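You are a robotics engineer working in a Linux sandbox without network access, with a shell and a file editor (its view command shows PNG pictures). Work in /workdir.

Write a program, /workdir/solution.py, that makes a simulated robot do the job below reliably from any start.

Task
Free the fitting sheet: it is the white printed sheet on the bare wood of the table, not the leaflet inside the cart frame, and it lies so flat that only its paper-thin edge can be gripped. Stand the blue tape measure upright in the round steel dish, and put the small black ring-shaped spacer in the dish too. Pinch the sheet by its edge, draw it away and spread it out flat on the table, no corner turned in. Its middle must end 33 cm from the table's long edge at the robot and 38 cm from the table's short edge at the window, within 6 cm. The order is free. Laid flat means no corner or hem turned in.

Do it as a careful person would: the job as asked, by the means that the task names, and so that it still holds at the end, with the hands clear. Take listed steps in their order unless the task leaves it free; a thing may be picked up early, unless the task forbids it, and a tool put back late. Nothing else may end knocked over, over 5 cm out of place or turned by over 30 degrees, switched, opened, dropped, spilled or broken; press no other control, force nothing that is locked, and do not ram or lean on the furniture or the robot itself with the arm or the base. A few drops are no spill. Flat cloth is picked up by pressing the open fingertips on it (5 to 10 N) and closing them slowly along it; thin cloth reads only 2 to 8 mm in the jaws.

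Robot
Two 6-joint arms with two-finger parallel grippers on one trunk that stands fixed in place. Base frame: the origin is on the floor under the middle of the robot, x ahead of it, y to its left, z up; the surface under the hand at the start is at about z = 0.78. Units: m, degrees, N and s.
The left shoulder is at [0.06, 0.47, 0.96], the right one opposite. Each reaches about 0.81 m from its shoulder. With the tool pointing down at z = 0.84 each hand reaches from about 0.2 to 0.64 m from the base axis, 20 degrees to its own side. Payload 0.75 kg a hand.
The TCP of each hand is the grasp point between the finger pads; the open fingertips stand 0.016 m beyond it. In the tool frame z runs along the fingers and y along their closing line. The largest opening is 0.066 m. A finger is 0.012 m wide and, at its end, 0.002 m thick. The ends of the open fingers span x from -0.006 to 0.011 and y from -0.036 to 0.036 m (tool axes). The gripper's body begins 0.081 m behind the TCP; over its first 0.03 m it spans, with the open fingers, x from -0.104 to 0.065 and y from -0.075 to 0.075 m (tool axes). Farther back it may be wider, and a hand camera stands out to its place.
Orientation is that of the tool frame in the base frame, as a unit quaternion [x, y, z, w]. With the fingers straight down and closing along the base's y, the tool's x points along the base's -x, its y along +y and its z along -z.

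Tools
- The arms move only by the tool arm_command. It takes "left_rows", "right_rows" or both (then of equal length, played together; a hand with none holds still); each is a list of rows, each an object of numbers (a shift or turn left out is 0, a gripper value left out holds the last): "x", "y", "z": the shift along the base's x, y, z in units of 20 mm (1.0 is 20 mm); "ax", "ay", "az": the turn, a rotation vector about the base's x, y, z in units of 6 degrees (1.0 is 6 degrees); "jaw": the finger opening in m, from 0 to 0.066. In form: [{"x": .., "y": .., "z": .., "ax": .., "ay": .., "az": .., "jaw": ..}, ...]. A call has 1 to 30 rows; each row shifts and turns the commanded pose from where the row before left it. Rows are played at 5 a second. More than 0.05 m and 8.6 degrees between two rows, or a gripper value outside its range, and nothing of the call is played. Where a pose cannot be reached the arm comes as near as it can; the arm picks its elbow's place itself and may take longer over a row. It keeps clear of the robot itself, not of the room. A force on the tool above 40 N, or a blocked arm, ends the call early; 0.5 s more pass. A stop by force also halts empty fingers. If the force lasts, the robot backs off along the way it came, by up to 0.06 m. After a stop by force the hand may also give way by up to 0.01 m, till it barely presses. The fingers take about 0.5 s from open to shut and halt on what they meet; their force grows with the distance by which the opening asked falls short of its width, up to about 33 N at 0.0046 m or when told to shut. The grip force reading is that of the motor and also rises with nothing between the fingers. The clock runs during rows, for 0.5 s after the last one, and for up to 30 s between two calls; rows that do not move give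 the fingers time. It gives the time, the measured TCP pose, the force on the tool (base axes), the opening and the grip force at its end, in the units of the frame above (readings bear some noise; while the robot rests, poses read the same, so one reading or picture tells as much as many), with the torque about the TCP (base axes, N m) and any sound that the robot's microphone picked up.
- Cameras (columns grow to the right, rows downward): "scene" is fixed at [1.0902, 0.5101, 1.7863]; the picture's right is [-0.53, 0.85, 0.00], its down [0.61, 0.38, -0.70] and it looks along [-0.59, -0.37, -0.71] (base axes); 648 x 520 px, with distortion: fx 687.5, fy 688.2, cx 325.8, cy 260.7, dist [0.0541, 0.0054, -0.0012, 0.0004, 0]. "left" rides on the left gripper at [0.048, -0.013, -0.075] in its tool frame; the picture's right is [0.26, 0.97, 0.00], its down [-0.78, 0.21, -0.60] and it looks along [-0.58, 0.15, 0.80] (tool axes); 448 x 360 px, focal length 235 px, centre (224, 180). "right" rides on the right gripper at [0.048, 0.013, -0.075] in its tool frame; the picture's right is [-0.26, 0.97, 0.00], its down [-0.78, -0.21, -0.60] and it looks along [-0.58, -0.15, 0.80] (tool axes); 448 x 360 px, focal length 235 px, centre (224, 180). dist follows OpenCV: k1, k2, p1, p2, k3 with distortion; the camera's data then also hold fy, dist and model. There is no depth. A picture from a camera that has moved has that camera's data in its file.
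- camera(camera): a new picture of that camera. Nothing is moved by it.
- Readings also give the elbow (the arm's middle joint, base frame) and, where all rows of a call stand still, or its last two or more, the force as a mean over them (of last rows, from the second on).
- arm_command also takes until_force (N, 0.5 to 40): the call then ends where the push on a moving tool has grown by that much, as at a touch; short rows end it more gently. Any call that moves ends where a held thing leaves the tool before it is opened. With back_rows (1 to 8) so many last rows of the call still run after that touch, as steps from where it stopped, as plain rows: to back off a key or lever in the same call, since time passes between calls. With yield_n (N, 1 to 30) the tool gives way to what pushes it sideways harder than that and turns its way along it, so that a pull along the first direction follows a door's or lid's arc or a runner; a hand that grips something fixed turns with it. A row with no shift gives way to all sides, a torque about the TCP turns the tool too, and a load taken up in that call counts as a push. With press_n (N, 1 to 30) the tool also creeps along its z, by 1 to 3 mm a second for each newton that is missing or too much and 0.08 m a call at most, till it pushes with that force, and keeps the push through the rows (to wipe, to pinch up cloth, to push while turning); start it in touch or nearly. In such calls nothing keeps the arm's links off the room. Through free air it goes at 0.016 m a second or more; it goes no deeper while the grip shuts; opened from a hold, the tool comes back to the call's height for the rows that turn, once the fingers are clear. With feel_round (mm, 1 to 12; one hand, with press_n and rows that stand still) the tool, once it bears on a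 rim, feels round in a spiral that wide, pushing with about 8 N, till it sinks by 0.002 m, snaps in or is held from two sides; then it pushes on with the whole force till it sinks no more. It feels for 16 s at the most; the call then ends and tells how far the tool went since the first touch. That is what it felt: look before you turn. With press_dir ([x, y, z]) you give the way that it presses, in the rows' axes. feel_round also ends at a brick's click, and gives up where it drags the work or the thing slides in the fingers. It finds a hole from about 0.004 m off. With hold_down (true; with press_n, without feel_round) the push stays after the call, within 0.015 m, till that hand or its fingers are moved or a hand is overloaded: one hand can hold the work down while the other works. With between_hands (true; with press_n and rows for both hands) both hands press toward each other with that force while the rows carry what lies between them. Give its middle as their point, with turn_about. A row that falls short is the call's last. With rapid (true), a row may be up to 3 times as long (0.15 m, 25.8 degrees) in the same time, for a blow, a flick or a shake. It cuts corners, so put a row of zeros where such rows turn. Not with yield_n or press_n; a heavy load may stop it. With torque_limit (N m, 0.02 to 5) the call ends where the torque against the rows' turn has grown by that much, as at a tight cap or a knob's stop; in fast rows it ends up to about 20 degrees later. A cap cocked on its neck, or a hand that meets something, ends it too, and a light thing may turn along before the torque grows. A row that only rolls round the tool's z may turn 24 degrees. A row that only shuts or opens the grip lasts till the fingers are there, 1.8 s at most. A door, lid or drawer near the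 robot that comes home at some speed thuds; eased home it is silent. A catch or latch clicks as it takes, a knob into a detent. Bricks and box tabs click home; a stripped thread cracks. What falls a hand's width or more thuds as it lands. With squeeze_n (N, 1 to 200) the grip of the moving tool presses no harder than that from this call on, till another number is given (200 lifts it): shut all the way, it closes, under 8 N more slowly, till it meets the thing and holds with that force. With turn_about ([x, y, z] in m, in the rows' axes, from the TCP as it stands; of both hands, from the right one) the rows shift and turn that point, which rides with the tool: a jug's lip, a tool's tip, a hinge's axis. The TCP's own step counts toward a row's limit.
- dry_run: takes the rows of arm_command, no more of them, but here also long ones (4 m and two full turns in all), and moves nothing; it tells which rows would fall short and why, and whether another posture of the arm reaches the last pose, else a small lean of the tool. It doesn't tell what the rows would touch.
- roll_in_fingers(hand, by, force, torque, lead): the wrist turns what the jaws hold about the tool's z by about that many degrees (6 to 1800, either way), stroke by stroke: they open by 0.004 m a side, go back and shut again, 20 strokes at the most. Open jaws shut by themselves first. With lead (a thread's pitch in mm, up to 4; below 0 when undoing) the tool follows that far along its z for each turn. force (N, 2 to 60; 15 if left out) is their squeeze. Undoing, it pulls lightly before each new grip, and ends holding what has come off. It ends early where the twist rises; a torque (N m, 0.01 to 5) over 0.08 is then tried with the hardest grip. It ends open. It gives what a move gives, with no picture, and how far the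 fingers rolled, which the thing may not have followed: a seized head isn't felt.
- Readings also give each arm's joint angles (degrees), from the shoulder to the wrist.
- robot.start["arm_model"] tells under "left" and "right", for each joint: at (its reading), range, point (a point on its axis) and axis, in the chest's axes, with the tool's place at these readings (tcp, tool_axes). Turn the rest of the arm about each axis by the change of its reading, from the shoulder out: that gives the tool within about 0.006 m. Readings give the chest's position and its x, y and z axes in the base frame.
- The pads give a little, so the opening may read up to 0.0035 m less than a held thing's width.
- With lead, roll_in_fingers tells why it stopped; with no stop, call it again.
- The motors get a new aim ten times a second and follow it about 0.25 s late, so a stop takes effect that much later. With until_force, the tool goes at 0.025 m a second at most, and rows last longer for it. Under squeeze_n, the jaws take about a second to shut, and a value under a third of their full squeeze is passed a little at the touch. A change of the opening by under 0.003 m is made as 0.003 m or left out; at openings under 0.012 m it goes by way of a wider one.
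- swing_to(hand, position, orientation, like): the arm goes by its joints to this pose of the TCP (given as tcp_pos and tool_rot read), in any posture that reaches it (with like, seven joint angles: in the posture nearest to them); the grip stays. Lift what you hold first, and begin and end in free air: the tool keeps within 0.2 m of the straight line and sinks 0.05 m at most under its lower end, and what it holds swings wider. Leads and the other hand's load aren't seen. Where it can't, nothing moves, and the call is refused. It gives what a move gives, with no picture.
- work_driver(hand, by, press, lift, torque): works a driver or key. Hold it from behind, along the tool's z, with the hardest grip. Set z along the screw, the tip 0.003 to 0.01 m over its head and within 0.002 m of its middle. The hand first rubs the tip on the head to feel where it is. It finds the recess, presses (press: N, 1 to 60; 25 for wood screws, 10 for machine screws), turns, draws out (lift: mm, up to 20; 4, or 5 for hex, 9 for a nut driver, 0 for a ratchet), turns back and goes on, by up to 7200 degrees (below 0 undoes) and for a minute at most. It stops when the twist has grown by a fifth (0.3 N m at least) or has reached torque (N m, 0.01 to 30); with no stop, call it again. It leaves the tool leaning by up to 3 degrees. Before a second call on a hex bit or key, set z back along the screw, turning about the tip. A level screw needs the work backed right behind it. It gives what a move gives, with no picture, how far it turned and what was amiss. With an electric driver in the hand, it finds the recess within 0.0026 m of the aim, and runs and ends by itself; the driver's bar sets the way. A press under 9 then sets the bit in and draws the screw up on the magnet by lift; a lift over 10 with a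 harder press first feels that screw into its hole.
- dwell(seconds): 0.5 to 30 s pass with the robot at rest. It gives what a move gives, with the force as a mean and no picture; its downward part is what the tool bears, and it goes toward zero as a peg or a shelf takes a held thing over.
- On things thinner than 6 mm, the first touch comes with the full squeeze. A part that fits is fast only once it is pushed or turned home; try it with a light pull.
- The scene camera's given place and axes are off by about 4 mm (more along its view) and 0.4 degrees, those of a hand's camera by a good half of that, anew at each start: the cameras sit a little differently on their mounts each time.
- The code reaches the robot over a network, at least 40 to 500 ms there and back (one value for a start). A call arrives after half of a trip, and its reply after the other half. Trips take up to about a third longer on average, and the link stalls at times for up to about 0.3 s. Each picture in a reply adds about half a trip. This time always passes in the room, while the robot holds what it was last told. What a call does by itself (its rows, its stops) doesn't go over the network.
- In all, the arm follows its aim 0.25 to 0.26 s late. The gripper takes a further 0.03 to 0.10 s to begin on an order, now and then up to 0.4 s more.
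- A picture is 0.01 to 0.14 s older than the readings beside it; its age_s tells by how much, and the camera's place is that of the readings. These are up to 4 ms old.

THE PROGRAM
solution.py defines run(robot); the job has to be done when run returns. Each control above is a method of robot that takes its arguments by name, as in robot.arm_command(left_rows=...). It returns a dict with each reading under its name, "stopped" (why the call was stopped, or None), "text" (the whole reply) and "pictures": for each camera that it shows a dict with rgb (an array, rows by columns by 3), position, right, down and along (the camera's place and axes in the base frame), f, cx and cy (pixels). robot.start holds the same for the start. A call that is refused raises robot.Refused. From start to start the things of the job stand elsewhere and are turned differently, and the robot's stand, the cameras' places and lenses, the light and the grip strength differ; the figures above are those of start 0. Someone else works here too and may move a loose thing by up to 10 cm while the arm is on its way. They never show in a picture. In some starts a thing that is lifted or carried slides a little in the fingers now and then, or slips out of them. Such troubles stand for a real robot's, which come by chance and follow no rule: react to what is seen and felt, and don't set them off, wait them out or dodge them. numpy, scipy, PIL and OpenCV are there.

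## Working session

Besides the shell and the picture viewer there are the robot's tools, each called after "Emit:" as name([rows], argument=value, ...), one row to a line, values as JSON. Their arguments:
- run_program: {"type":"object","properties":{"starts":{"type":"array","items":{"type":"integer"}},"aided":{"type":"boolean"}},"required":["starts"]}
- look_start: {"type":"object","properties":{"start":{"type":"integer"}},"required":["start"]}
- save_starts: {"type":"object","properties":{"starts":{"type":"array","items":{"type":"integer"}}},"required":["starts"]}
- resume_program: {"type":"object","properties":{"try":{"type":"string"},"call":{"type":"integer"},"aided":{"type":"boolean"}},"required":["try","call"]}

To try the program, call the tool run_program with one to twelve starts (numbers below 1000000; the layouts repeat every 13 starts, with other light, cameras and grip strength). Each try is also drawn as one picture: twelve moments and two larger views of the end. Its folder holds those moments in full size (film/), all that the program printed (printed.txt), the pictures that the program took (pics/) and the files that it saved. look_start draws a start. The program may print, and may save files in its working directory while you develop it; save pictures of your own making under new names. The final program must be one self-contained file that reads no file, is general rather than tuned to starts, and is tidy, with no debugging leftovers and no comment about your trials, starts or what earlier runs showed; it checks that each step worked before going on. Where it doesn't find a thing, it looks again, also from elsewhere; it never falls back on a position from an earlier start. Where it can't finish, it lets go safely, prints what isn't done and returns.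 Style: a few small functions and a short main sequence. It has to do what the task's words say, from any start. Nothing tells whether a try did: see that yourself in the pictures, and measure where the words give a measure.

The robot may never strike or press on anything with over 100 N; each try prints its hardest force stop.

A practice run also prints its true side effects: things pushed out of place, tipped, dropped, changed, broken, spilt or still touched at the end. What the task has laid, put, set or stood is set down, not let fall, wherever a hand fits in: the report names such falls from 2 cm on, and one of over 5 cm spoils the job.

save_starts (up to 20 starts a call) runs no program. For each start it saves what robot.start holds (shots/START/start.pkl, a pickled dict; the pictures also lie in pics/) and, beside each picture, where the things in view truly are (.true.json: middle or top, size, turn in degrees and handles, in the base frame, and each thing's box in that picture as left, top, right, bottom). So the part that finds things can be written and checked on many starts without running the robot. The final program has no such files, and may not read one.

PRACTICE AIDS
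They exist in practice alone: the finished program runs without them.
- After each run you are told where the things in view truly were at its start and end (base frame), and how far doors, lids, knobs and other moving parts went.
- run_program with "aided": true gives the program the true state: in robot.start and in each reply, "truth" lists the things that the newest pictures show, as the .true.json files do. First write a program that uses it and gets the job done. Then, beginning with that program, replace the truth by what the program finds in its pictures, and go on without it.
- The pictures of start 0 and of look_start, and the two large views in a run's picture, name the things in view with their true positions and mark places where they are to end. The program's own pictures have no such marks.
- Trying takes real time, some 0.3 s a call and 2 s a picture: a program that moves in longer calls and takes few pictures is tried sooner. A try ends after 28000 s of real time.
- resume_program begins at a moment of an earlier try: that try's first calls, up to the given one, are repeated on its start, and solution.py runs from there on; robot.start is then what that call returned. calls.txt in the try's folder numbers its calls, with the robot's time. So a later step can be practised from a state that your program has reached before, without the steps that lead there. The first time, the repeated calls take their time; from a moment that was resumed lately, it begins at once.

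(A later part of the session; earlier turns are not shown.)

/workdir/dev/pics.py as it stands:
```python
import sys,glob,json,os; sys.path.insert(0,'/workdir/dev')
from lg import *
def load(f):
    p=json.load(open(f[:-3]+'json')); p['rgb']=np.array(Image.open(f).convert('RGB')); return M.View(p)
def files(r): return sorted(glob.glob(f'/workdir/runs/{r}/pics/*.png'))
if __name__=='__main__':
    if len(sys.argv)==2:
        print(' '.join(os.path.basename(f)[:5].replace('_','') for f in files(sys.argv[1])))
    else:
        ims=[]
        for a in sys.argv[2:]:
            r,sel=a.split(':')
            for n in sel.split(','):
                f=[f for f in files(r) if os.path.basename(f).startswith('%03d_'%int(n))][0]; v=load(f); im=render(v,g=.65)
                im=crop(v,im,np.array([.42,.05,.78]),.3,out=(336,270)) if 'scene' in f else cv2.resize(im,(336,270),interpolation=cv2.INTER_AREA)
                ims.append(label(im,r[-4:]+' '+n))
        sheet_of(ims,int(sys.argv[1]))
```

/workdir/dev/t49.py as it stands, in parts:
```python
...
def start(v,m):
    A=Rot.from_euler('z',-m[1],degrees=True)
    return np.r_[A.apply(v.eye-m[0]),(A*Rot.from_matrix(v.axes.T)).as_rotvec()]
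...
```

Emit:
run_program(starts=[3042,3043,3044,3045,3046,3047,3048,3049,3050,3051,3052,3053])

```text
start 3042: the program ran to its end; ended at 296 s after 221 calls; force stops 0; side effects: none; picture: runs/132_start3042/film.png
truly, at the start (base frame, m): tape measure middle [0.447, 0.099, 0.814], turned -138.0 degrees; parts dish top [0.38, -0.14, 0.802], turned 90.0 degrees; wheel spacer middle [0.373, 0.06, 0.791], turned -141.0 degrees; wheel fitting sheet middle [0.415, 0.135, 0.78], its own corners [[0.533, 0.001, 0.78], [0.513, 0.284, 0.78], [0.297, 0.269, 0.78], [0.317, -0.014, 0.78]], 100% lying open; assembly table right end top [0.61, 0.14, 0.78], turned 90.0 degrees; steel parts dish middle [0.38, -0.14, 0.809], turned 90.0 degrees; lock nut middle [0.512, -0.218, 0.849], turned 90.0 degrees; tow handle middle [0.763, 0.4, 0.793], turned 90.0 degrees
truly, at the end (base frame, m): tape measure middle [0.395, -0.135, 0.836], turned 91.0 degrees; wheel spacer middle [0.35, -0.133, 0.813], turned 158.0 degrees; wheel fitting sheet middle [0.571, 0.151, 0.78], its own corners [[0.676, 0.007, 0.78], [0.682, 0.291, 0.78], [0.466, 0.296, 0.78], [0.46, 0.012, 0.78]], 100% lying open; assembly table right end top [0.61, 0.14, 0.78], turned 90.0 degrees; steel parts dish middle [0.38, -0.14, 0.809], turned 90.0 degrees; lock nut middle [0.512, -0.218, 0.849], turned 90.0 degrees

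start 3043: the program ran to its end; ended at 233 s after 204 calls; force stops 0; side effects: none; picture: runs/132_start3043/film.png
truly, at the start (base frame, m): tape measure middle [0.402, 0.086, 0.814], turned -147.0 degrees; parts dish top [0.38, -0.14, 0.802], turned 90.0 degrees; wheel spacer middle [0.484, 0.159, 0.791], turned -96.0 degrees; wheel fitting sheet middle [0.415, 0.135, 0.78], its own corners [[0.533, 0.001, 0.78], [0.513, 0.284, 0.78], [0.297, 0.269, 0.78], [0.317, -0.014, 0.78]], 100% lying open; assembly table right end top [0.61, 0.14, 0.78], turned 90.0 degrees; steel parts dish middle [0.38, -0.14, 0.809], turned 90.0 degrees; lock nut middle [0.512, -0.218, 0.849], turned 90.0 degrees
truly, at the end (base frame, m): tape measure middle [0.394, -0.142, 0.836], turned -92.0 degrees; wheel spacer middle [0.348, -0.139, 0.813], turned -179.0 degrees; wheel fitting sheet middle [0.57, 0.148, 0.78], its own corners [[0.679, 0.006, 0.78], [0.677, 0.29, 0.78], [0.461, 0.289, 0.78], [0.463, 0.005, 0.78]], 100% lying open; assembly table right end top [0.61, 0.14, 0.78], turned 90.0 degrees; steel parts dish middle [0.38, -0.14, 0.809], turned 90.0 degrees; lock nut middle [0.512, -0.218, 0.849], turned 90.0 degrees

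start 3044: the program ran to its end; ended at 288 s after 253 calls; force stops 0; side effects: tape measure tipped; picture: runs/132_start3044/film.png
truly, at the start (base frame, m): tape measure middle [0.375, 0.137, 0.814], turned -13.0 degrees; parts dish top [0.38, -0.14, 0.802], turned 90.0 degrees; wheel spacer middle [0.517, 0.082, 0.791], turned 149.0 degrees; wheel fitting sheet middle [0.415, 0.135, 0.78], its own corners [[0.533, 0.001, 0.78], [0.513, 0.284, 0.78], [0.297, 0.269, 0.78], [0.317, -0.014, 0.78]], 100% lying open; assembly table right end top [0.61, 0.14, 0.78], turned 90.0 degrees; steel parts dish middle [0.38, -0.14, 0.809], turned 90.0 degrees; tow handle middle [0.763, 0.4, 0.793], turned 90.0 degrees; lock nut middle [0.512, -0.218, 0.849], turned 90.0 degrees; rubber mallet middle [0.9, 0.245, 0.809], turned -177.0 degrees
truly, at the end (base frame, m): tape measure middle [0.445, 0.052, 0.796], turned -102.0 degrees; parts dish top [0.38, -0.138, 0.802], turned 89.0 degrees; wheel spacer middle [0.349, -0.137, 0.813], turned 72.0 degrees; wheel fitting sheet middle [0.427, 0.138, 0.78], its own corners [[0.545, 0.005, 0.78], [0.524, 0.288, 0.78], [0.308, 0.271, 0.78], [0.33, -0.012, 0.78]], 100% lying open; assembly table right end top [0.61, 0.14, 0.78], turned 90.0 degrees; steel parts dish middle [0.38, -0.138, 0.809], turned 89.0 degrees; lock nut middle [0.512, -0.218, 0.849], turned 90.0 degrees
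Not done: the tape measure is not seen standing in the dish.
Not done: the sheet is not seen flat at its place.

start 3045: the program ran to its end; ended at 319 s after 211 calls; force stops 0; side effects: none; picture: runs/132_start3045/film.png
truly, at the start (base frame, m): tape measure middle [0.367, 0.205, 0.814], turned 169.0 degrees; parts dish top [0.38, -0.19, 0.802], turned 90.0 degrees; wheel spacer middle [0.479, 0.034, 0.791], turned 86.0 degrees; wheel fitting sheet middle [0.415, 0.085, 0.78], its own corners [[0.533, -0.049, 0.78], [0.513, 0.234, 0.78], [0.297, 0.219, 0.78], [0.317, -0.064, 0.78]], 100% lying open; assembly table right end top [0.61, 0.09, 0.78], turned 90.0 degrees; steel parts dish middle [0.38, -0.19, 0.809], turned 90.0 degrees; lock nut middle [0.512, -0.268, 0.849], turned 90.0 degrees; tow handle middle [0.763, 0.35, 0.793], turned 90.0 degrees
truly, at the end (base frame, m): tape measure middle [0.397, -0.176, 0.836], turned 94.0 degrees; parts dish top [0.38, -0.189, 0.802], turned 92.0 degrees; wheel spacer middle [0.349, -0.187, 0.813], turned 36.0 degrees; wheel fitting sheet middle [0.57, 0.103, 0.78], its own corners [[0.676, -0.041, 0.78], [0.681, 0.243, 0.78], [0.465, 0.247, 0.78], [0.46, -0.037, 0.78]], 100% lying open; assembly table right end top [0.61, 0.09, 0.78], turned 90.0 degrees; steel parts dish middle [0.38, -0.189, 0.809], turned 92.0 degrees; lock nut middle [0.512, -0.268, 0.849], turned 90.0 degrees

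start 3046: the program ran to its end; ended at 315 s after 254 calls; force stops 0; side effects: none; picture: runs/132_start3046/film.png
truly, at the start (base frame, m): tape measure middle [0.485, 0.204, 0.814], turned 78.0 degrees; parts dish top [0.38, -0.09, 0.802], turned 90.0 degrees; wheel spacer middle [0.473, 0.061, 0.791], turned 145.0 degrees; wheel fitting sheet middle [0.415, 0.185, 0.78], its own corners [[0.533, 0.051, 0.78], [0.513, 0.334, 0.78], [0.297, 0.319, 0.78], [0.317, 0.036, 0.78]], 100% lying open; assembly table right end top [0.61, 0.19, 0.78], turned 90.0 degrees; steel parts dish middle [0.38, -0.09, 0.809], turned 90.0 degrees; lock nut middle [0.512, -0.168, 0.849], turned 90.0 degrees; tow handle middle [0.763, 0.45, 0.793], turned 90.0 degrees
truly, at the end (base frame, m): tape measure middle [0.396, -0.084, 0.836], turned 90.0 degrees; wheel spacer middle [0.349, -0.09, 0.813], turned 88.0 degrees; wheel fitting sheet middle [0.578, 0.197, 0.78], its own corners [[0.686, 0.055, 0.78], [0.685, 0.339, 0.78], [0.469, 0.339, 0.78], [0.47, 0.055, 0.78]], 100% lying open; assembly table right end top [0.61, 0.19, 0.78], turned 90.0 degrees; steel parts dish middle [0.38, -0.09, 0.809], turned 89.0 degrees; lock nut middle [0.512, -0.168, 0.849], turned 90.0 degrees

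start 3047: the program ran to its end; ended at 246 s after 203 calls; force stops 0; side effects: none; picture: runs/132_start3047/film.png
truly, at the start (base frame, m): tape measure middle [0.333, 0.233, 0.814], turned 15.0 degrees; parts dish top [0.38, -0.14, 0.802], turned 90.0 degrees; wheel spacer middle [0.479, 0.004, 0.791], turned -67.0 degrees; wheel fitting sheet middle [0.415, 0.135, 0.78], its own corners [[0.533, 0.001, 0.78], [0.513, 0.284, 0.78], [0.297, 0.269, 0.78], [0.317, -0.014, 0.78]], 100% lying open; assembly table right end top [0.61, 0.14, 0.78], turned 90.0 degrees; steel parts dish middle [0.38, -0.14, 0.809], turned 90.0 degrees; lock nut middle [0.512, -0.218, 0.849], turned 90.0 degrees; tow handle middle [0.763, 0.4, 0.793], turned 90.0 degrees
truly, at the end (base frame, m): tape measure middle [0.393, -0.139, 0.836], turned -90.0 degrees; wheel spacer middle [0.345, -0.133, 0.813], turned -112.0 degrees; wheel fitting sheet middle [0.57, 0.154, 0.78], its own corners [[0.678, 0.012, 0.78], [0.679, 0.296, 0.78], [0.463, 0.296, 0.78], [0.462, 0.012, 0.78]], 100% lying open; assembly table right end top [0.61, 0.14, 0.78], turned 90.0 degrees; steel parts dish middle [0.38, -0.14, 0.809], turned 90.0 degrees; lock nut middle [0.512, -0.218, 0.849], turned 90.0 degrees

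start 3048: the program ran to its end; ended at 289 s after 211 calls; force stops 0; side effects: none; picture: runs/132_start3048/film.png
truly, at the start (base frame, m): tape measure middle [0.367, 0.173, 0.814], turned 39.0 degrees; parts dish top [0.38, -0.14, 0.802], turned 90.0 degrees; wheel spacer middle [0.377, 0.079, 0.791], turned 33.0 degrees; wheel fitting sheet middle [0.415, 0.135, 0.78], its own corners [[0.533, 0.001, 0.78], [0.513, 0.284, 0.78], [0.297, 0.269, 0.78], [0.317, -0.014, 0.78]], 100% lying open; assembly table right end top [0.61, 0.14, 0.78], turned 90.0 degrees; steel parts dish middle [0.38, -0.14, 0.809], turned 90.0 degrees; lock nut middle [0.512, -0.218, 0.849], turned 90.0 degrees; tow handle middle [0.763, 0.4, 0.793], turned 90.0 degrees
truly, at the end (base frame, m): tape measure middle [0.405, -0.138, 0.836], turned -90.0 degrees; parts dish top [0.38, -0.141, 0.802], turned 89.0 degrees; wheel spacer middle [0.341, -0.139, 0.813], turned -22.0 degrees; wheel fitting sheet middle [0.574, 0.146, 0.78], its own corners [[0.679, 0.002, 0.78], [0.684, 0.286, 0.78], [0.468, 0.29, 0.78], [0.463, 0.006, 0.78]], 100% lying open; assembly table right end top [0.61, 0.14, 0.78], turned 90.0 degrees; steel parts dish middle [0.38, -0.141, 0.809], turned 89.0 degrees; lock nut middle [0.512, -0.218, 0.849], turned 90.0 degrees

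start 3049: the program ran to its end; ended at 296 s after 233 calls; force stops 0; side effects: none; picture: runs/132_start3049/film.png
truly, at the start (base frame, m): tape measure middle [0.456, 0.156, 0.814], turned 43.0 degrees; parts dish top [0.38, -0.14, 0.802], turned 90.0 degrees; wheel spacer middle [0.474, 0.057, 0.791], turned -68.0 degrees; wheel fitting sheet middle [0.415, 0.135, 0.78], its own corners [[0.533, 0.001, 0.78], [0.513, 0.284, 0.78], [0.297, 0.269, 0.78], [0.317, -0.014, 0.78]], 100% lying open; assembly table right end top [0.61, 0.14, 0.78], turned 90.0 degrees; steel parts dish middle [0.38, -0.14, 0.809], turned 90.0 degrees; lock nut middle [0.513, -0.218, 0.849], turned 90.0 degrees
truly, at the end (base frame, m): tape measure middle [0.392, -0.14, 0.836], turned -94.0 degrees; parts dish top [0.38, -0.14, 0.802], turned 90.0 degrees; wheel spacer middle [0.341, -0.138, 0.813], turned -121.0 degrees; wheel fitting sheet middle [0.568, 0.148, 0.78], its own corners [[0.675, 0.004, 0.78], [0.678, 0.288, 0.78], [0.462, 0.291, 0.78], [0.459, 0.007, 0.78]], 100% lying open; assembly table right end top [0.61, 0.14, 0.78], turned 90.0 degrees; steel parts dish middle [0.38, -0.14, 0.809], turned 90.0 degrees; lock nut middle [0.513, -0.218, 0.849], turned 90.0 degrees

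start 3050: the program ran to its end; ended at 245 s after 222 calls; force stops 0; side effects: none; picture: runs/132_start3050/film.png
truly, at the start (base frame, m): tape measure middle [0.332, 0.044, 0.814], turned -81.0 degrees; parts dish top [0.38, -0.19, 0.802], turned 90.0 degrees; wheel spacer middle [0.429, 0.102, 0.791], turned 131.0 degrees; wheel fitting sheet middle [0.415, 0.085, 0.78], its own corners [[0.533, -0.049, 0.78], [0.513, 0.234, 0.78], [0.297, 0.219, 0.78], [0.317, -0.064, 0.78]], 100% lying open; assembly table right end top [0.61, 0.09, 0.78], turned 90.0 degrees; steel parts dish middle [0.38, -0.19, 0.809], turned 90.0 degrees; lock nut middle [0.512, -0.268, 0.849], turned 90.0 degrees; tow handle middle [0.763, 0.35, 0.793], turned 90.0 degrees
truly, at the end (base frame, m): tape measure middle [0.392, -0.184, 0.836], turned -92.0 degrees; parts dish top [0.38, -0.19, 0.802], turned 90.0 degrees; wheel spacer middle [0.352, -0.184, 0.813], turned 66.0 degrees; wheel fitting sheet middle [0.574, 0.098, 0.78], its own corners [[0.682, -0.043, 0.78], [0.682, 0.241, 0.78], [0.466, 0.24, 0.78], [0.466, -0.044, 0.78]], 100% lying open; assembly table right end top [0.61, 0.09, 0.78], turned 90.0 degrees; steel parts dish middle [0.38, -0.19, 0.809], turned 90.0 degrees; lock nut middle [0.512, -0.268, 0.849], turned 90.0 degrees

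start 3051: the program ran to its end; ended at 370 s after 307 calls; force stops 0; side effects: none; picture: runs/132_start3051/film.png
truly, at the start (base frame, m): tape measure middle [0.349, 0.247, 0.814], turned -165.0 degrees; parts dish top [0.38, -0.14, 0.802], turned 90.0 degrees; wheel spacer middle [0.364, 0.129, 0.791], turned -128.0 degrees; wheel fitting sheet middle [0.415, 0.135, 0.78], its own corners [[0.533, 0.001, 0.78], [0.513, 0.284, 0.78], [0.297, 0.269, 0.78], [0.317, -0.014, 0.78]], 100% lying open; assembly table right end top [0.61, 0.14, 0.78], turned 90.0 degrees; steel parts dish middle [0.38, -0.14, 0.809], turned 90.0 degrees; lock nut middle [0.513, -0.218, 0.849], turned 90.0 degrees; tow handle middle [0.762, 0.4, 0.793], turned 90.0 degrees
truly, at the end (base frame, m): tape measure middle [0.394, -0.134, 0.836], turned 87.0 degrees; wheel spacer middle [0.348, -0.134, 0.813], turned 161.0 degrees; wheel fitting sheet middle [0.571, 0.147, 0.78], its own corners [[0.678, 0.004, 0.78], [0.68, 0.288, 0.78], [0.464, 0.29, 0.78], [0.462, 0.006, 0.78]], 100% lying open; assembly table right end top [0.61, 0.14, 0.78], turned 90.0 degrees; steel parts dish middle [0.38, -0.14, 0.809], turned 90.0 degrees; lock nut middle [0.513, -0.218, 0.849], turned 90.0 degrees

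start 3052: the program ran to its end; ended at 414 s after 318 calls; force stops 0; side effects: none; picture: runs/132_start3052/film.png
truly, at the start (base frame, m): tape measure middle [0.307, 0.281, 0.814], turned 45.0 degrees; parts dish top [0.38, -0.09, 0.802], turned 90.0 degrees; wheel spacer middle [0.513, 0.054, 0.791], turned 73.0 degrees; wheel fitting sheet middle [0.415, 0.185, 0.78], its own corners [[0.533, 0.051, 0.78], [0.513, 0.334, 0.78], [0.297, 0.319, 0.78], [0.317, 0.036, 0.78]], 100% lying open; assembly table right end top [0.61, 0.19, 0.78], turned 90.0 degrees; steel parts dish middle [0.38, -0.09, 0.809], turned 90.0 degrees; lock nut middle [0.512, -0.168, 0.849], turned 90.0 degrees; tow handle middle [0.763, 0.45, 0.793], turned 90.0 degrees; instruction leaflet middle [0.566, -0.418, 0.797], its own corners [[0.63, -0.584, 0.79], [0.707, -0.311, 0.788], [0.501, -0.253, 0.806], [0.424, -0.526, 0.801]], 100% lying open
truly, at the end (base frame, m): tape measure middle [0.396, -0.081, 0.836], turned -89.0 degrees; parts dish top [0.38, -0.09, 0.802], turned 90.0 degrees; wheel spacer middle [0.349, -0.085, 0.813], turned -10.0 degrees; wheel fitting sheet middle [0.566, 0.203, 0.78], its own corners [[0.675, 0.062, 0.78], [0.673, 0.346, 0.78], [0.457, 0.345, 0.78], [0.459, 0.061, 0.78]], 100% lying open; assembly table right end top [0.61, 0.19, 0.78], turned 90.0 degrees; steel parts dish middle [0.38, -0.09, 0.809], turned 90.0 degrees; lock nut middle [0.512, -0.168, 0.849], turned 90.0 degrees

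start 3053: the program ran to its end; ended at 339 s after 263 calls; force stops 0; side effects: none; picture: runs/132_start3053/film.png
truly, at the start (base frame, m): tape measure middle [0.435, 0.221, 0.814], turned 177.0 degrees; parts dish top [0.38, -0.14, 0.802], turned 90.0 degrees; wheel spacer middle [0.332, 0.072, 0.791], turned 63.0 degrees; wheel fitting sheet middle [0.415, 0.135, 0.78], its own corners [[0.533, 0.001, 0.78], [0.513, 0.284, 0.78], [0.297, 0.269, 0.78], [0.317, -0.014, 0.78]], 100% lying open; assembly table right end top [0.61, 0.14, 0.78], turned 90.0 degrees; steel parts dish middle [0.38, -0.14, 0.809], turned 90.0 degrees; lock nut middle [0.513, -0.218, 0.849], turned 90.0 degrees; tow handle middle [0.762, 0.4, 0.793], turned 90.0 degrees
truly, at the end (base frame, m): tape measure middle [0.4, -0.135, 0.836], turned 92.0 degrees; wheel spacer middle [0.343, -0.13, 0.813], turned -29.0 degrees; wheel fitting sheet middle [0.579, 0.151, 0.78], its own corners [[0.691, 0.012, 0.78], [0.683, 0.296, 0.78], [0.467, 0.29, 0.78], [0.475, 0.006, 0.78]], 100% lying open; assembly table right end top [0.61, 0.14, 0.78], turned 90.0 degrees; steel parts dish middle [0.38, -0.14, 0.809], turned 90.0 degrees; lock nut middle [0.513, -0.218, 0.849], turned 90.0 degrees
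```

View /workdir/runs/132_start3044/film.png

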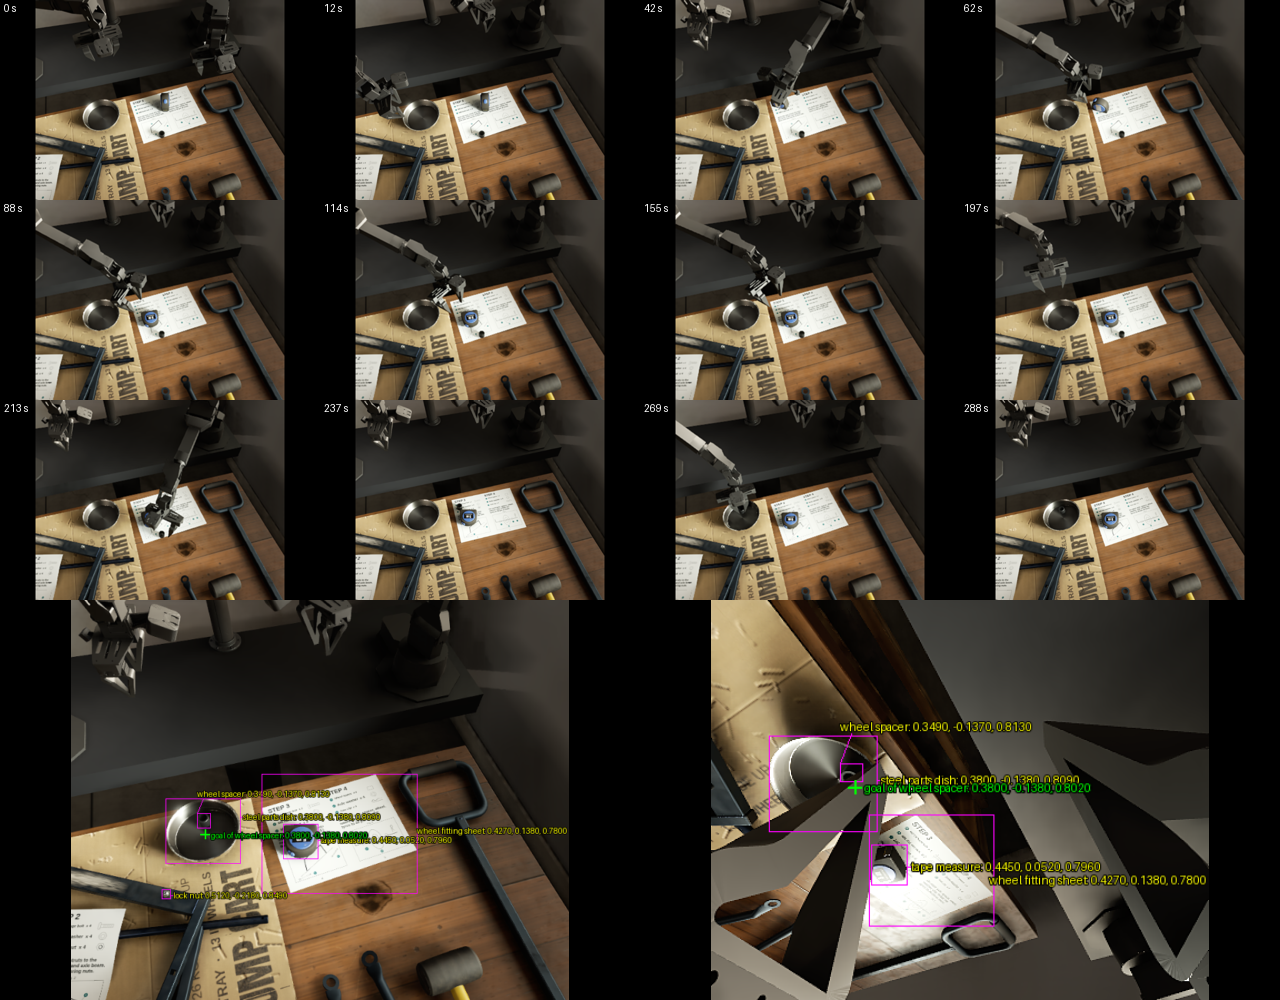

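```bash
cd /workdir && ls runs/132_start3044 && cut -c1-220 runs/132_start3044/calls.txt | sed -n 1,200p | tail -140 | head -110; python3 dev/pics.py 132_start3044 | head -80
```

```text
calls.txt
film
film.png
pics
printed.txt
solution.py
61 67.6 s arm_command
62 67.8 s camera
63 69.1 s arm_command
64 70.9 s arm_command
65 71.0 s camera
66 72.4 s arm_command
67 73.4 s arm_command
68 75.7 s arm_command
69 77.1 s arm_command
70 78.8 s arm_command
71 79.9 s arm_command
72 82.3 s arm_command
73 82.5 s camera
74 82.8 s camera
75 83.0 s camera
76 84.8 s arm_command
77 87.2 s arm_command
78 88.2 s arm_command
79 88.3 s camera
80 90.0 s arm_command
81 90.9 s arm_command
82 93.3 s arm_command
83 93.4 s camera
84 94.9 s arm_command
85 97.3 s arm_command
86 98.3 s arm_command
87 98.4 s camera
88 100.1 s arm_command
89 101.1 s arm_command
90 102.4 s arm_command
91 103.2 s arm_command
92 103.3 s camera
93 104.9 s arm_command
94 107.7 s arm_command
95 107.8 s camera
96 109.3 s arm_command
97 111.7 s arm_command
98 112.7 s arm_command
99 113.5 s arm_command
100 114.3 s arm_command
101 115.3 s arm_command
102 115.4 s camera
103 116.9 s arm_command
104 117.8 s arm_command
105 120.2 s arm_command
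106 120.3 s camera
107 121.7 s arm_command
108 124.1 s arm_command
109 125.2 s arm_command
110 125.3 s camera
111 126.9 s arm_command
112 127.9 s arm_command
113 130.4 s arm_command
114 130.5 s camera
115 131.9 s arm_command
116 134.3 s arm_command
117 135.4 s arm_command
118 135.5 s camera
119 137.1 s arm_command
120 138.2 s arm_command
121 139.5 s arm_command
122 140.3 s arm_command
123 140.4 s camera
124 141.9 s arm_command
125 142.8 s arm_command
126 145.7 s arm_command
127 146.5 s arm_command
128 146.6 s camera
129 148.0 s arm_command
130 150.4 s arm_command
131 151.6 s arm_command
132 152.4 s arm_command
133 152.5 s camera
134 154.0 s arm_command
135 155.0 s arm_command
136 157.4 s arm_command
137 157.6 s camera
138 159.0 s arm_command
139 161.4 s arm_command
140 162.4 s arm_command
141 163.2 s arm_command
142 163.3 s camera
143 164.9 s arm_command
144 165.9 s arm_command
145 168.3 s arm_command
146 168.4 s camera
147 169.8 s arm_command
148 172.6 s arm_command
149 173.6 s arm_command
150 174.4 s arm_command
151 174.5 s camera
152 176.0 s arm_command
153 176.9 s arm_command
154 178.2 s arm_command
155 179.0 s arm_command
156 180.1 s arm_command
157 180.9 s arm_command
158 181.0 s camera
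159 182.5 s arm_command
160 183.6 s arm_command
161 186.4 s arm_command
162 186.5 s camera
163 187.9 s arm_command
164 190.4 s arm_command
165 191.4 s arm_command
166 191.5 s camera
167 193.1 s arm_command
168 194.1 s arm_command
169 194.9 s arm_command
170 196.5 s arm_command
000l 000r 000s 004s 005s 006s 007s 011r 012s 014s 015s 016s 022l 029l 031l 033l 057s 058s 059s 065r 068r 072r 075s 085s 086s 087s 092r 097s 101r 107r 111s 119r 124s 128r 133s 137r 143r 149s 154r 159s 164r 169s 174r 182r 186s 190r 198r 199s 201s 202s 207l 210l 212l 235s 236s 241r 244r 246r 249s 254s 272r 274r 276r 281r 283s
```

```bash
cd /workdir && cut -c1-220 runs/132_start3044/calls.txt | sed -n 1,75p | paste - - - ; cat dev/pics.py; python3 dev/pics.py 4 132_start3044:16,22,29,31,33,57,59,65,68,72,75,85
```

```text
1 2.8 s arm_command	2 5.4 s arm_command	3 5.5 s camera
4 6.0 s camera	5 6.4 s camera	6 7.0 s camera
7 8.4 s arm_command	8 10.5 s arm_command	9 11.3 s arm_command
10 11.4 s camera	11 11.7 s camera	12 13.8 s arm_command
13 14.0 s camera	14 14.3 s camera	15 14.6 s camera
16 16.1 s arm_command	17 18.5 s arm_command	18 19.5 s arm_command
19 20.3 s arm_command	20 20.4 s camera	21 22.1 s arm_command
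22 22.9 s arm_command	23 23.9 s arm_command	24 25.0 s arm_command
25 25.8 s arm_command	26 25.9 s camera	27 28.0 s arm_command
28 28.1 s camera	29 29.4 s arm_command	30 29.6 s camera
31 30.9 s arm_command	32 32.3 s arm_command	33 33.5 s arm_command
34 34.6 s arm_command	35 37.0 s arm_command	36 37.9 s arm_command
37 38.9 s arm_command	38 41.3 s arm_command	39 42.1 s arm_command
40 43.0 s arm_command	41 43.8 s arm_command	42 46.4 s arm_command
43 49.0 s arm_command	44 50.3 s arm_command	45 51.9 s arm_command
46 52.9 s arm_command	47 53.9 s arm_command	48 56.1 s arm_command
49 56.2 s camera	50 56.6 s camera	51 56.9 s camera
52 58.3 s arm_command	53 60.4 s arm_command	54 61.4 s arm_command
55 62.2 s arm_command	56 62.3 s camera	57 64.3 s arm_command
58 65.2 s arm_command	59 65.3 s camera	60 66.8 s arm_command
61 67.6 s arm_command	62 67.8 s camera	63 69.1 s arm_command
64 70.9 s arm_command	65 71.0 s camera	66 72.4 s arm_command
67 73.4 s arm_command	68 75.7 s arm_command	69 77.1 s arm_command
70 78.8 s arm_command	71 79.9 s arm_command	72 82.3 s arm_command
73 82.5 s camera	74 82.8 s camera	75 83.0 s camera
import sys,glob,json,os; sys.path.insert(0,'/workdir/dev')
from lg import *
def load(f):
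    p=json.load(open(f[:-3]+'json')); p['rgb']=np.array(Image.open(f).convert('RGB')); return M.View(p)
def files(r): return sorted(glob.glob(f'/workdir/runs/{r}/pics/*.png'))
if __name__=='__main__':
    if len(sys.argv)==2:
        print(' '.join(os.path.basename(f)[:5].replace('_','') for f in files(sys.argv[1])))
    else:
        ims=[]
        for a in sys.argv[2:]:
            r,sel=a.split(':')
            for n in sel.split(','):
                f=[f for f in files(r) if os.path.basename(f).startswith('%03d_'%int(n))][0]; v=load(f); im=render(v,g=.65)
                im=crop(v,im,np.array([.42,.05,.78]),.3,out=(336,270)) if 'scene' in f else cv2.resize(im,(336,270),interpolation=cv2.INTER_AREA)
                ims.append(label(im,r[-4:]+' '+n))
        sheet_of(ims,int(sys.argv[1]))
```

View /workdir/view/a.png

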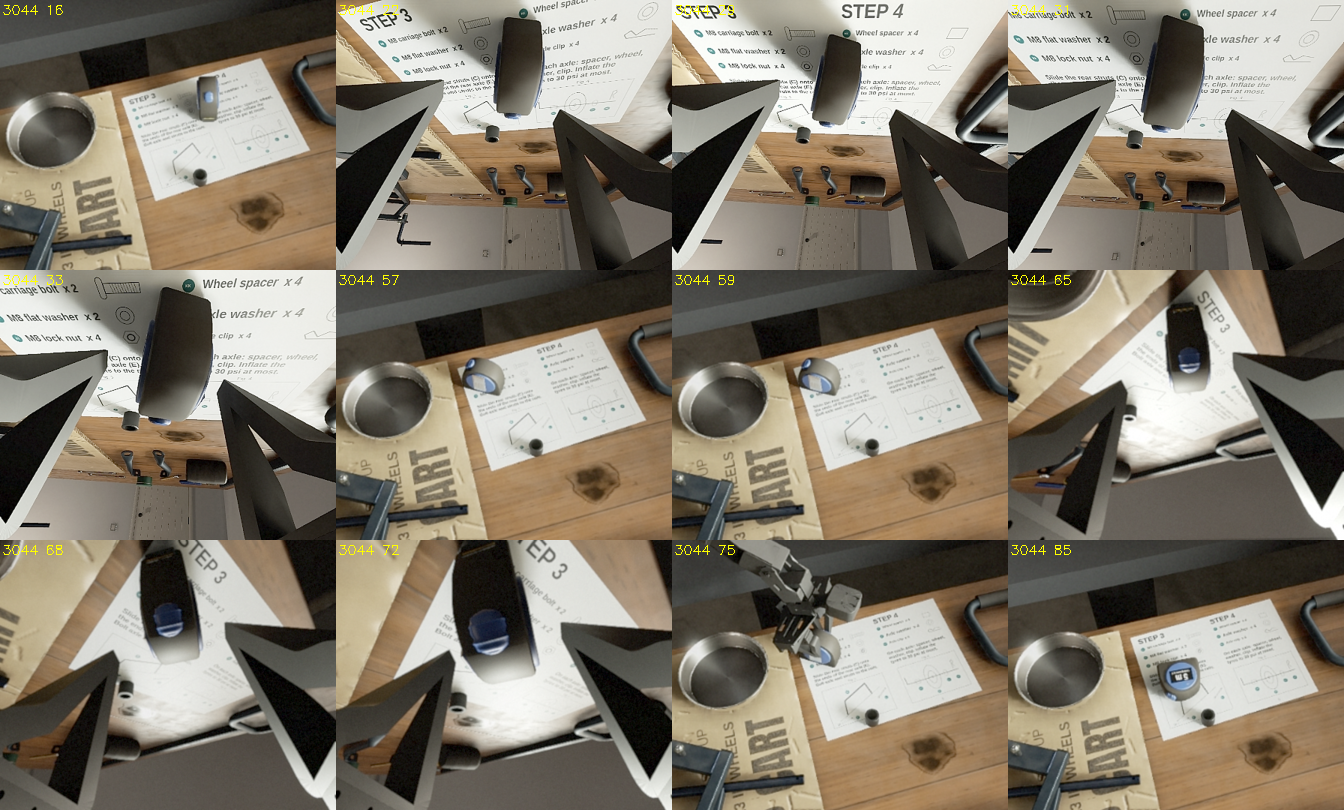

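```bash
cd /workdir && cp solution.py dev/main_132.py && cmp dev/main_132.py dev/main.py && cat > solution.py <<'EOF'
def run(robot):
    print(robot.start["text"][:1500])
    r = robot.camera(camera="right")
    print([t for t in r.get("truth", []) if "tape" in str(t)][:1])
    r = robot.camera(camera="scene")
    print([t for t in r.get("truth", []) if "tape" in str(t)][:1])
EOF
cat dev/t34.py | head -40; ls dev | tr '\n' ' '
```

```text
import sys,os; sys.path.insert(0,'/workdir/dev')
from lg import *
seeds={}
for r in sys.argv[1:]:
    if not os.path.exists(f'/workdir/runs/{r}/log.pkl'): continue
    L=log(r)
    if 'calls' not in L or len(L['calls'])<100: continue
    C=[c for c in L['calls'] if c['k']=='arm_command']; seed=r.split('start')[1]; seeds.setdefault(seed,0); out=[]
    for i,c in enumerate(C):
        if c['by'][1:3]!=['jaw','grasp']: continue
        side='left' if 'left_rows' in c['rows'] else 'right'; w=c['rd'][side+'_grip_width']
        if w<.015: continue
        nm='tape measure' if w>.027 else 'wheel spacer'
        if not c['truth'][nm]: continue
        rel=lambda c:(c['truth'][nm]['centre'][2]-c['rd'][side+'_tcp_pos'][2])*1000
        j=i+1; prev=rel(c); ev=[]
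        while j<len(C) and any(b in('carry','set_down','press') for b in C[j]['by']):
            e=C[j]; d=rel(e)-prev; prev=rel(e); dt='%.0f-%.0fs'%(C[j-1]['rd']['time']-c['rd']['time'],e['rd']['time']-c['rd']['time'])
            if e['rd'][side+'_grip_width']<.012: ev.append('OUT@%s h%.0f tilt%s'%(dt,(e['rd'][side+'_tcp_pos'][2]-c['rd'][side+'_tcp_pos'][2])*1000,e['truth'][nm]['tilt'])); break
            if d<-4 and 'press' not in e['by']: ev.append('%.0f@%s t%s'%(d,dt,e['truth'][nm]['tilt']))
            j+=1
        out.append('%s%s(%.0fs)%s'%(side[0],nm[0],C[min(j,len(C)-1)]['rd']['time']-c['rd']['time'],ev or '')); seeds[seed]+=len(ev)
    if any('@' in o for o in out): print(r,*out)
print(len(seeds),{k:v for k,v in seeds.items() if v})
__pycache__ aided.py base.py build.sh cv.py data.py dr.py homo.py lg.py lost.py lv.py main.py main_062.py main_071.py main_077.py main_085.py main_087.py main_096.py main_105.py main_107.py main_128.py main_132.py mont.py motion.py over.py pads.pkl par.py pics.py pinch.py pv.py pv2.py queue.txt r1.py r2.py r3.py r4.py r5.py r6.py r7.py r8.py rs.py sd.py shapes.py sight.py sight2.py sight_old.py sl.py sm.py st.py suffix.py sv.py sx.py t1.py t10.py t11.py t12.py t13.py t14.py t15.py t16.py t17.py t18.py t19.py t2.py t20.py t21.py t22.py t23.py t24.py t25.py t26.py t27.py t28.py t29.py t3.py t30.py t31.py t32.py t33.py t34.py t35.py t36.py t37.py t38.py t39.py t4.py t40.py t41.py t42.py t43.py t44.py t45.py t46.py t47.py t48.py t49.py t5.py t50.py t51.py t52.py t53.py t54.py t55.py t56.py t57.py t58.py t59.py t6.py t60.py t61.py t62.py t63.py t7.py t8.py t9.py tops.py tr.py util.py 
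```

Emit:
resume_program(try="132_start3044", call=68, aided=true)

```text
start 3044: the program ran to its end; ended at 76 s after 2 calls; force stops 0; side effects: tape measure tipped; tape measure was dropped, not set down; tape measure was let fall 8 cm into its place; picture: runs/133_start3044/film.png
truly, at the start (base frame, m): tape measure middle [0.375, 0.137, 0.814], turned -13.0 degrees; parts dish top [0.38, -0.14, 0.802], turned 90.0 degrees; wheel spacer middle [0.517, 0.082, 0.791], turned 149.0 degrees; wheel fitting sheet middle [0.415, 0.135, 0.78], its own corners [[0.533, 0.001, 0.78], [0.513, 0.284, 0.78], [0.297, 0.269, 0.78], [0.317, -0.014, 0.78]], 100% lying open; assembly table right end top [0.61, 0.14, 0.78], turned 90.0 degrees; steel parts dish middle [0.38, -0.14, 0.809], turned 90.0 degrees; tow handle middle [0.763, 0.4, 0.793], turned 90.0 degrees; lock nut middle [0.512, -0.218, 0.849], turned 90.0 degrees; rubber mallet middle [0.9, 0.245, 0.809], turned -177.0 degrees
truly, at the end (base frame, m): tape measure middle [0.438, 0.055, 0.796], turned -94.0 degrees; parts dish top [0.38, -0.14, 0.802], turned 90.0 degrees; wheel spacer middle [0.517, 0.082, 0.791], turned 148.0 degrees; wheel fitting sheet middle [0.416, 0.136, 0.78], its own corners [[0.532, 0.001, 0.78], [0.515, 0.284, 0.78], [0.299, 0.271, 0.78], [0.317, -0.012, 0.78]], 100% lying open; assembly table right end top [0.61, 0.14, 0.78], turned 90.0 degrees; steel parts dish middle [0.38, -0.14, 0.809], turned 90.0 degrees; lock nut middle [0.512, -0.218, 0.849], turned 90.0 degrees; tow handle middle [0.763, 0.4, 0.793], turned 90.0 degrees
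time: 75.7
left_tcp_pos: [0.1661, 0.1863, 1.0702]
left_tool_rot: [0.581, 0.814, 0.027, 0.011]
left_contact_force: [-0.9, 3.3, -4.1]
left_wrist_torque: [-0.3, -0.06, -0.05]
left_grip_width: 0.0536
left_grasp_force: 0.1
left_joint angles: [71.6, -10.2, 0.0, 99.5, -3.2, 91.6, 0.5]
left_elbow: [0.062, 0.465, 1.2661]
right_tcp_pos: [0.3971, 0.0417, 0.8962]
right_tool_rot: [-0.689, 0.697, 0.149, 0.136]
right_contact_force: [-1.4, -3.7, -0.8]
right_wrist_torque: [0.18, -0.08, -0.06]
right_grip_width: 0.0
right_grasp_force: 26.1
right_joint angles: [51.8, 45.2, 0.0, 54.3, 16.6, 63.5, -42.8]
right_elbow: [0.2171, -0.2701, 1.1291]
right joints allow a turn about the tool's z of: [210.0, -130.0]
chest position: [-0.0, -0.0, 0.9602]
chest axes: [[1.0, 0.0, 0.0], [0.0, 1.0, 0.0], [0.0, 0.0, 1.0]]
stopped in row 6 (right hand): the held thing left the tool; the commanded pose is now the measured one
[{'name': 'tape measure', 'centre': [0.438, 0.055, 0.796], 'size': [0.072, 0.032, 0.067], 'yaw': -94.0, 'tilt': 90, 'foot_top_z': [0.78, 0.812]}]
[{'name': 'tape measure', 'centre': [0.438, 0.055, 0.796], 'size': [0.072, 0.032, 0.067], 'yaw': -94.0, 'tilt': 90, 'foot_top_z': [0.78, 0.812]}]
```

Emit:
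resume_program(try="132_start3044", call=67, aided=true)

```text
start 3044: the program ran to its end; ended at 74 s after 2 calls; force stops 0; side effects: tape measure is still touched; picture: runs/134_start3044/film.png
truly, at the start (base frame, m): tape measure middle [0.375, 0.137, 0.814], turned -13.0 degrees; parts dish top [0.38, -0.14, 0.802], turned 90.0 degrees; wheel spacer middle [0.517, 0.082, 0.791], turned 149.0 degrees; wheel fitting sheet middle [0.415, 0.135, 0.78], its own corners [[0.533, 0.001, 0.78], [0.513, 0.284, 0.78], [0.297, 0.269, 0.78], [0.317, -0.014, 0.78]], 100% lying open; assembly table right end top [0.61, 0.14, 0.78], turned 90.0 degrees; steel parts dish middle [0.38, -0.14, 0.809], turned 90.0 degrees; tow handle middle [0.763, 0.4, 0.793], turned 90.0 degrees; lock nut middle [0.512, -0.218, 0.849], turned 90.0 degrees; rubber mallet middle [0.9, 0.245, 0.809], turned -177.0 degrees
truly, at the end (base frame, m): tape measure middle [0.369, 0.027, 0.859], turned -124.0 degrees; parts dish top [0.38, -0.14, 0.802], turned 90.0 degrees; wheel spacer middle [0.517, 0.082, 0.791], turned 149.0 degrees; wheel fitting sheet middle [0.415, 0.135, 0.78], its own corners [[0.533, 0.001, 0.78], [0.513, 0.284, 0.78], [0.297, 0.269, 0.78], [0.317, -0.014, 0.78]], 100% lying open; assembly table right end top [0.61, 0.14, 0.78], turned 90.0 degrees; steel parts dish middle [0.38, -0.14, 0.809], turned 90.0 degrees; lock nut middle [0.512, -0.218, 0.849], turned 90.0 degrees
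time: 73.4
left_tcp_pos: [0.1662, 0.186, 1.0701]
left_tool_rot: [0.581, 0.814, 0.026, 0.01]
left_contact_force: [2.1, -6.1, -0.5]
left_wrist_torque: [-0.09, 0.03, -0.06]
left_grip_width: 0.0536
left_grasp_force: 0.1
left_joint angles: [71.6, -10.1, 0.0, 99.4, -3.1, 91.6, 0.4]
left_elbow: [0.062, 0.464, 1.2661]
right_tcp_pos: [0.3698, 0.0354, 0.8635]
right_tool_rot: [-0.405, 0.898, 0.073, 0.157]
right_contact_force: [5.1, 5.9, -9.8]
right_wrist_torque: [-0.06, 0.07, 0.01]
right_grip_width: 0.0317
right_grasp_force: 33.1
right_joint angles: [59.7, 41.0, 0.0, 67.7, -4.6, 51.9, 13.3]
right_elbow: [0.1821, -0.2611, 1.1471]
right joints allow a turn about the tool's z of: [160.0, -180.0]
chest position: [-0.0, -0.0, 0.9602]
chest axes: [[1.0, 0.0, 0.0], [0.0, 1.0, 0.0], [0.0, 0.0, 1.0]]
[{'name': 'tape measure', 'centre': [0.369, 0.027, 0.857], 'size': [0.072, 0.032, 0.067], 'yaw': -124.0, 'tilt': 0, 'foot_top_z': [0.823, 0.891]}]
[{'name': 'tape measure', 'centre': [0.369, 0.027, 0.858], 'size': [0.072, 0.032, 0.067], 'yaw': -124.0, 'tilt': 0, 'foot_top_z': [0.824, 0.892]}]
```

```bash
cd /workdir && cp dev/main.py solution.py && cmp solution.py runs/132_start3044/solution.py && echo restored && python3 dev/t34.py $(ls runs) 2>&1 | cut -c1-200 | tail -70
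```

```text
restored
062_start11 rw(21s) lt(18s)['-5@8-10s t11', '-5@10-12s t12'] rt(18s)
062_start4 lw(15s) rw(19s) lt(18s) rt(21s)['-4@2-3s t3']
069_start111 lw(13s) lw(14s) lt(3s)['OUT@1-3s h45 tilt1'] lt(19s) rt(2s)['OUT@0-2s h58 tilt90']
069_start114 lw(17s) rw(21s) lt(14s)['-21@0-1s t1'] rt(24s)['-7@8-10s t4']
071_start111 lw(16s) rw(4s) rw(16s) lt(7s)['OUT@5-7s h44 tilt1'] lt(17s)['-16@0-1s t1'] rt(3s)['OUT@2-3s h87 tilt1'] rt(19s)
071_start113 lw(15s) rw(20s) lt(7s)['-22@0-1s t1', 'OUT@5-7s h42 tilt0'] lt(20s) rt(19s)
071_start114 lw(17s) rw(23s) lt(5s)['OUT@2-5s h43 tilt1'] lt(16s)['-5@2-5s t5', '-5@6-8s t9', '-8@8-10s t16'] rt(3s)['-50@0-2s t2', 'OUT@2-3s h56 tilt1'] rt(23s)
071_start116 lt(17s) rt(3s)['-51@0-1s t1', 'OUT@1-3s h55 tilt1'] rt(4s)['-76@1-2s t4'] rt(15s) lw(12s) rw(8s)
073_start1003 lt(13s)['-5@2-4s t2', '-6@6-8s t7'] rt(16s) lw(10s) rw(14s)
073_start1005 lw(13s) rw(17s) lt(20s)['-28@2-5s t3'] rt(16s)
077_start1008 lw(14s) rw(13s)['-7@0-1s t3'] lt(19s)['-4@5-8s t10'] rt(14s)['-5@5-7s t2']
077_start1011 lw(17s) rw(14s) lt(14s)['-5@4-6s t6', '-9@6-9s t13'] rt(18s)['-6@5-6s t2']
077_start1012 rw(17s) lt(14s)['-6@7-9s t8'] rt(14s)
081_start2000 rw(14s) lt(17s)['-4@4-6s t5', '-6@7-9s t8'] rt(3s)['OUT@2-3s h89 tilt0'] rt(14s)['-31@0-2s t1']
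082_start114 lw(15s) rw(16s) lt(16s)['-6@5-7s t6', '-6@7-10s t9'] rt(8s)['OUT@6-8s h90 tilt90']
082_start2004 lt(14s)['-4@2-5s t2', '-6@6-8s t8'] rt(16s) lw(15s) rw(14s)
083_start114 lw(18s) rw(11s) lt(16s)['-5@5-7s t5', '-6@7-10s t8'] rt(12s)
083_start2000 rw(9s) lt(15s)['-5@7-9s t9'] rt(8s)['-4@3-4s t3']
083_start2011 rw(9s) lt(18s) rt(5s)['-34@0-2s t1', 'OUT@3-5s h92 tilt90']
084_start113 lw(16s) rw(11s) lt(24s) rt(12s)['-18@0-2s t0']
084_start116 lt(4s)['OUT@2-4s h58 tilt1'] rt(8s) lw(13s) rw(8s)
084_start2012 lw(17s) rw(14s) lt(17s)['-4@2-4s t1', '-4@6-8s t2'] rt(11s)
084_start2013 rw(10s) lt(20s)['-5@4-6s t5', '-6@8-10s t8'] rt(11s)
108_start3036 rw(10s)['-4@5-6s t4'] lt(20s) rt(10s)
108_start3038 lw(15s) rw(12s) lt(20s) rt(11s)['-4@3-4s t2']
108_start3040 rw(11s) lt(18s)['-5@6-8s t10', '-5@8-10s t11'] rt(3s)['OUT@1-3s h49 tilt0'] rt(11s)
66 {'11': 2, '4': 1, '111': 5, '113': 3, '114': 13, '116': 4, '1003': 2, '1005': 1, '1008': 3, '1011': 3, '1012': 1, '2000': 6, '2004': 2, '2011': 2, '2012': 2, '2013': 2, '3036': 1, '3038': 1, '3040'
```

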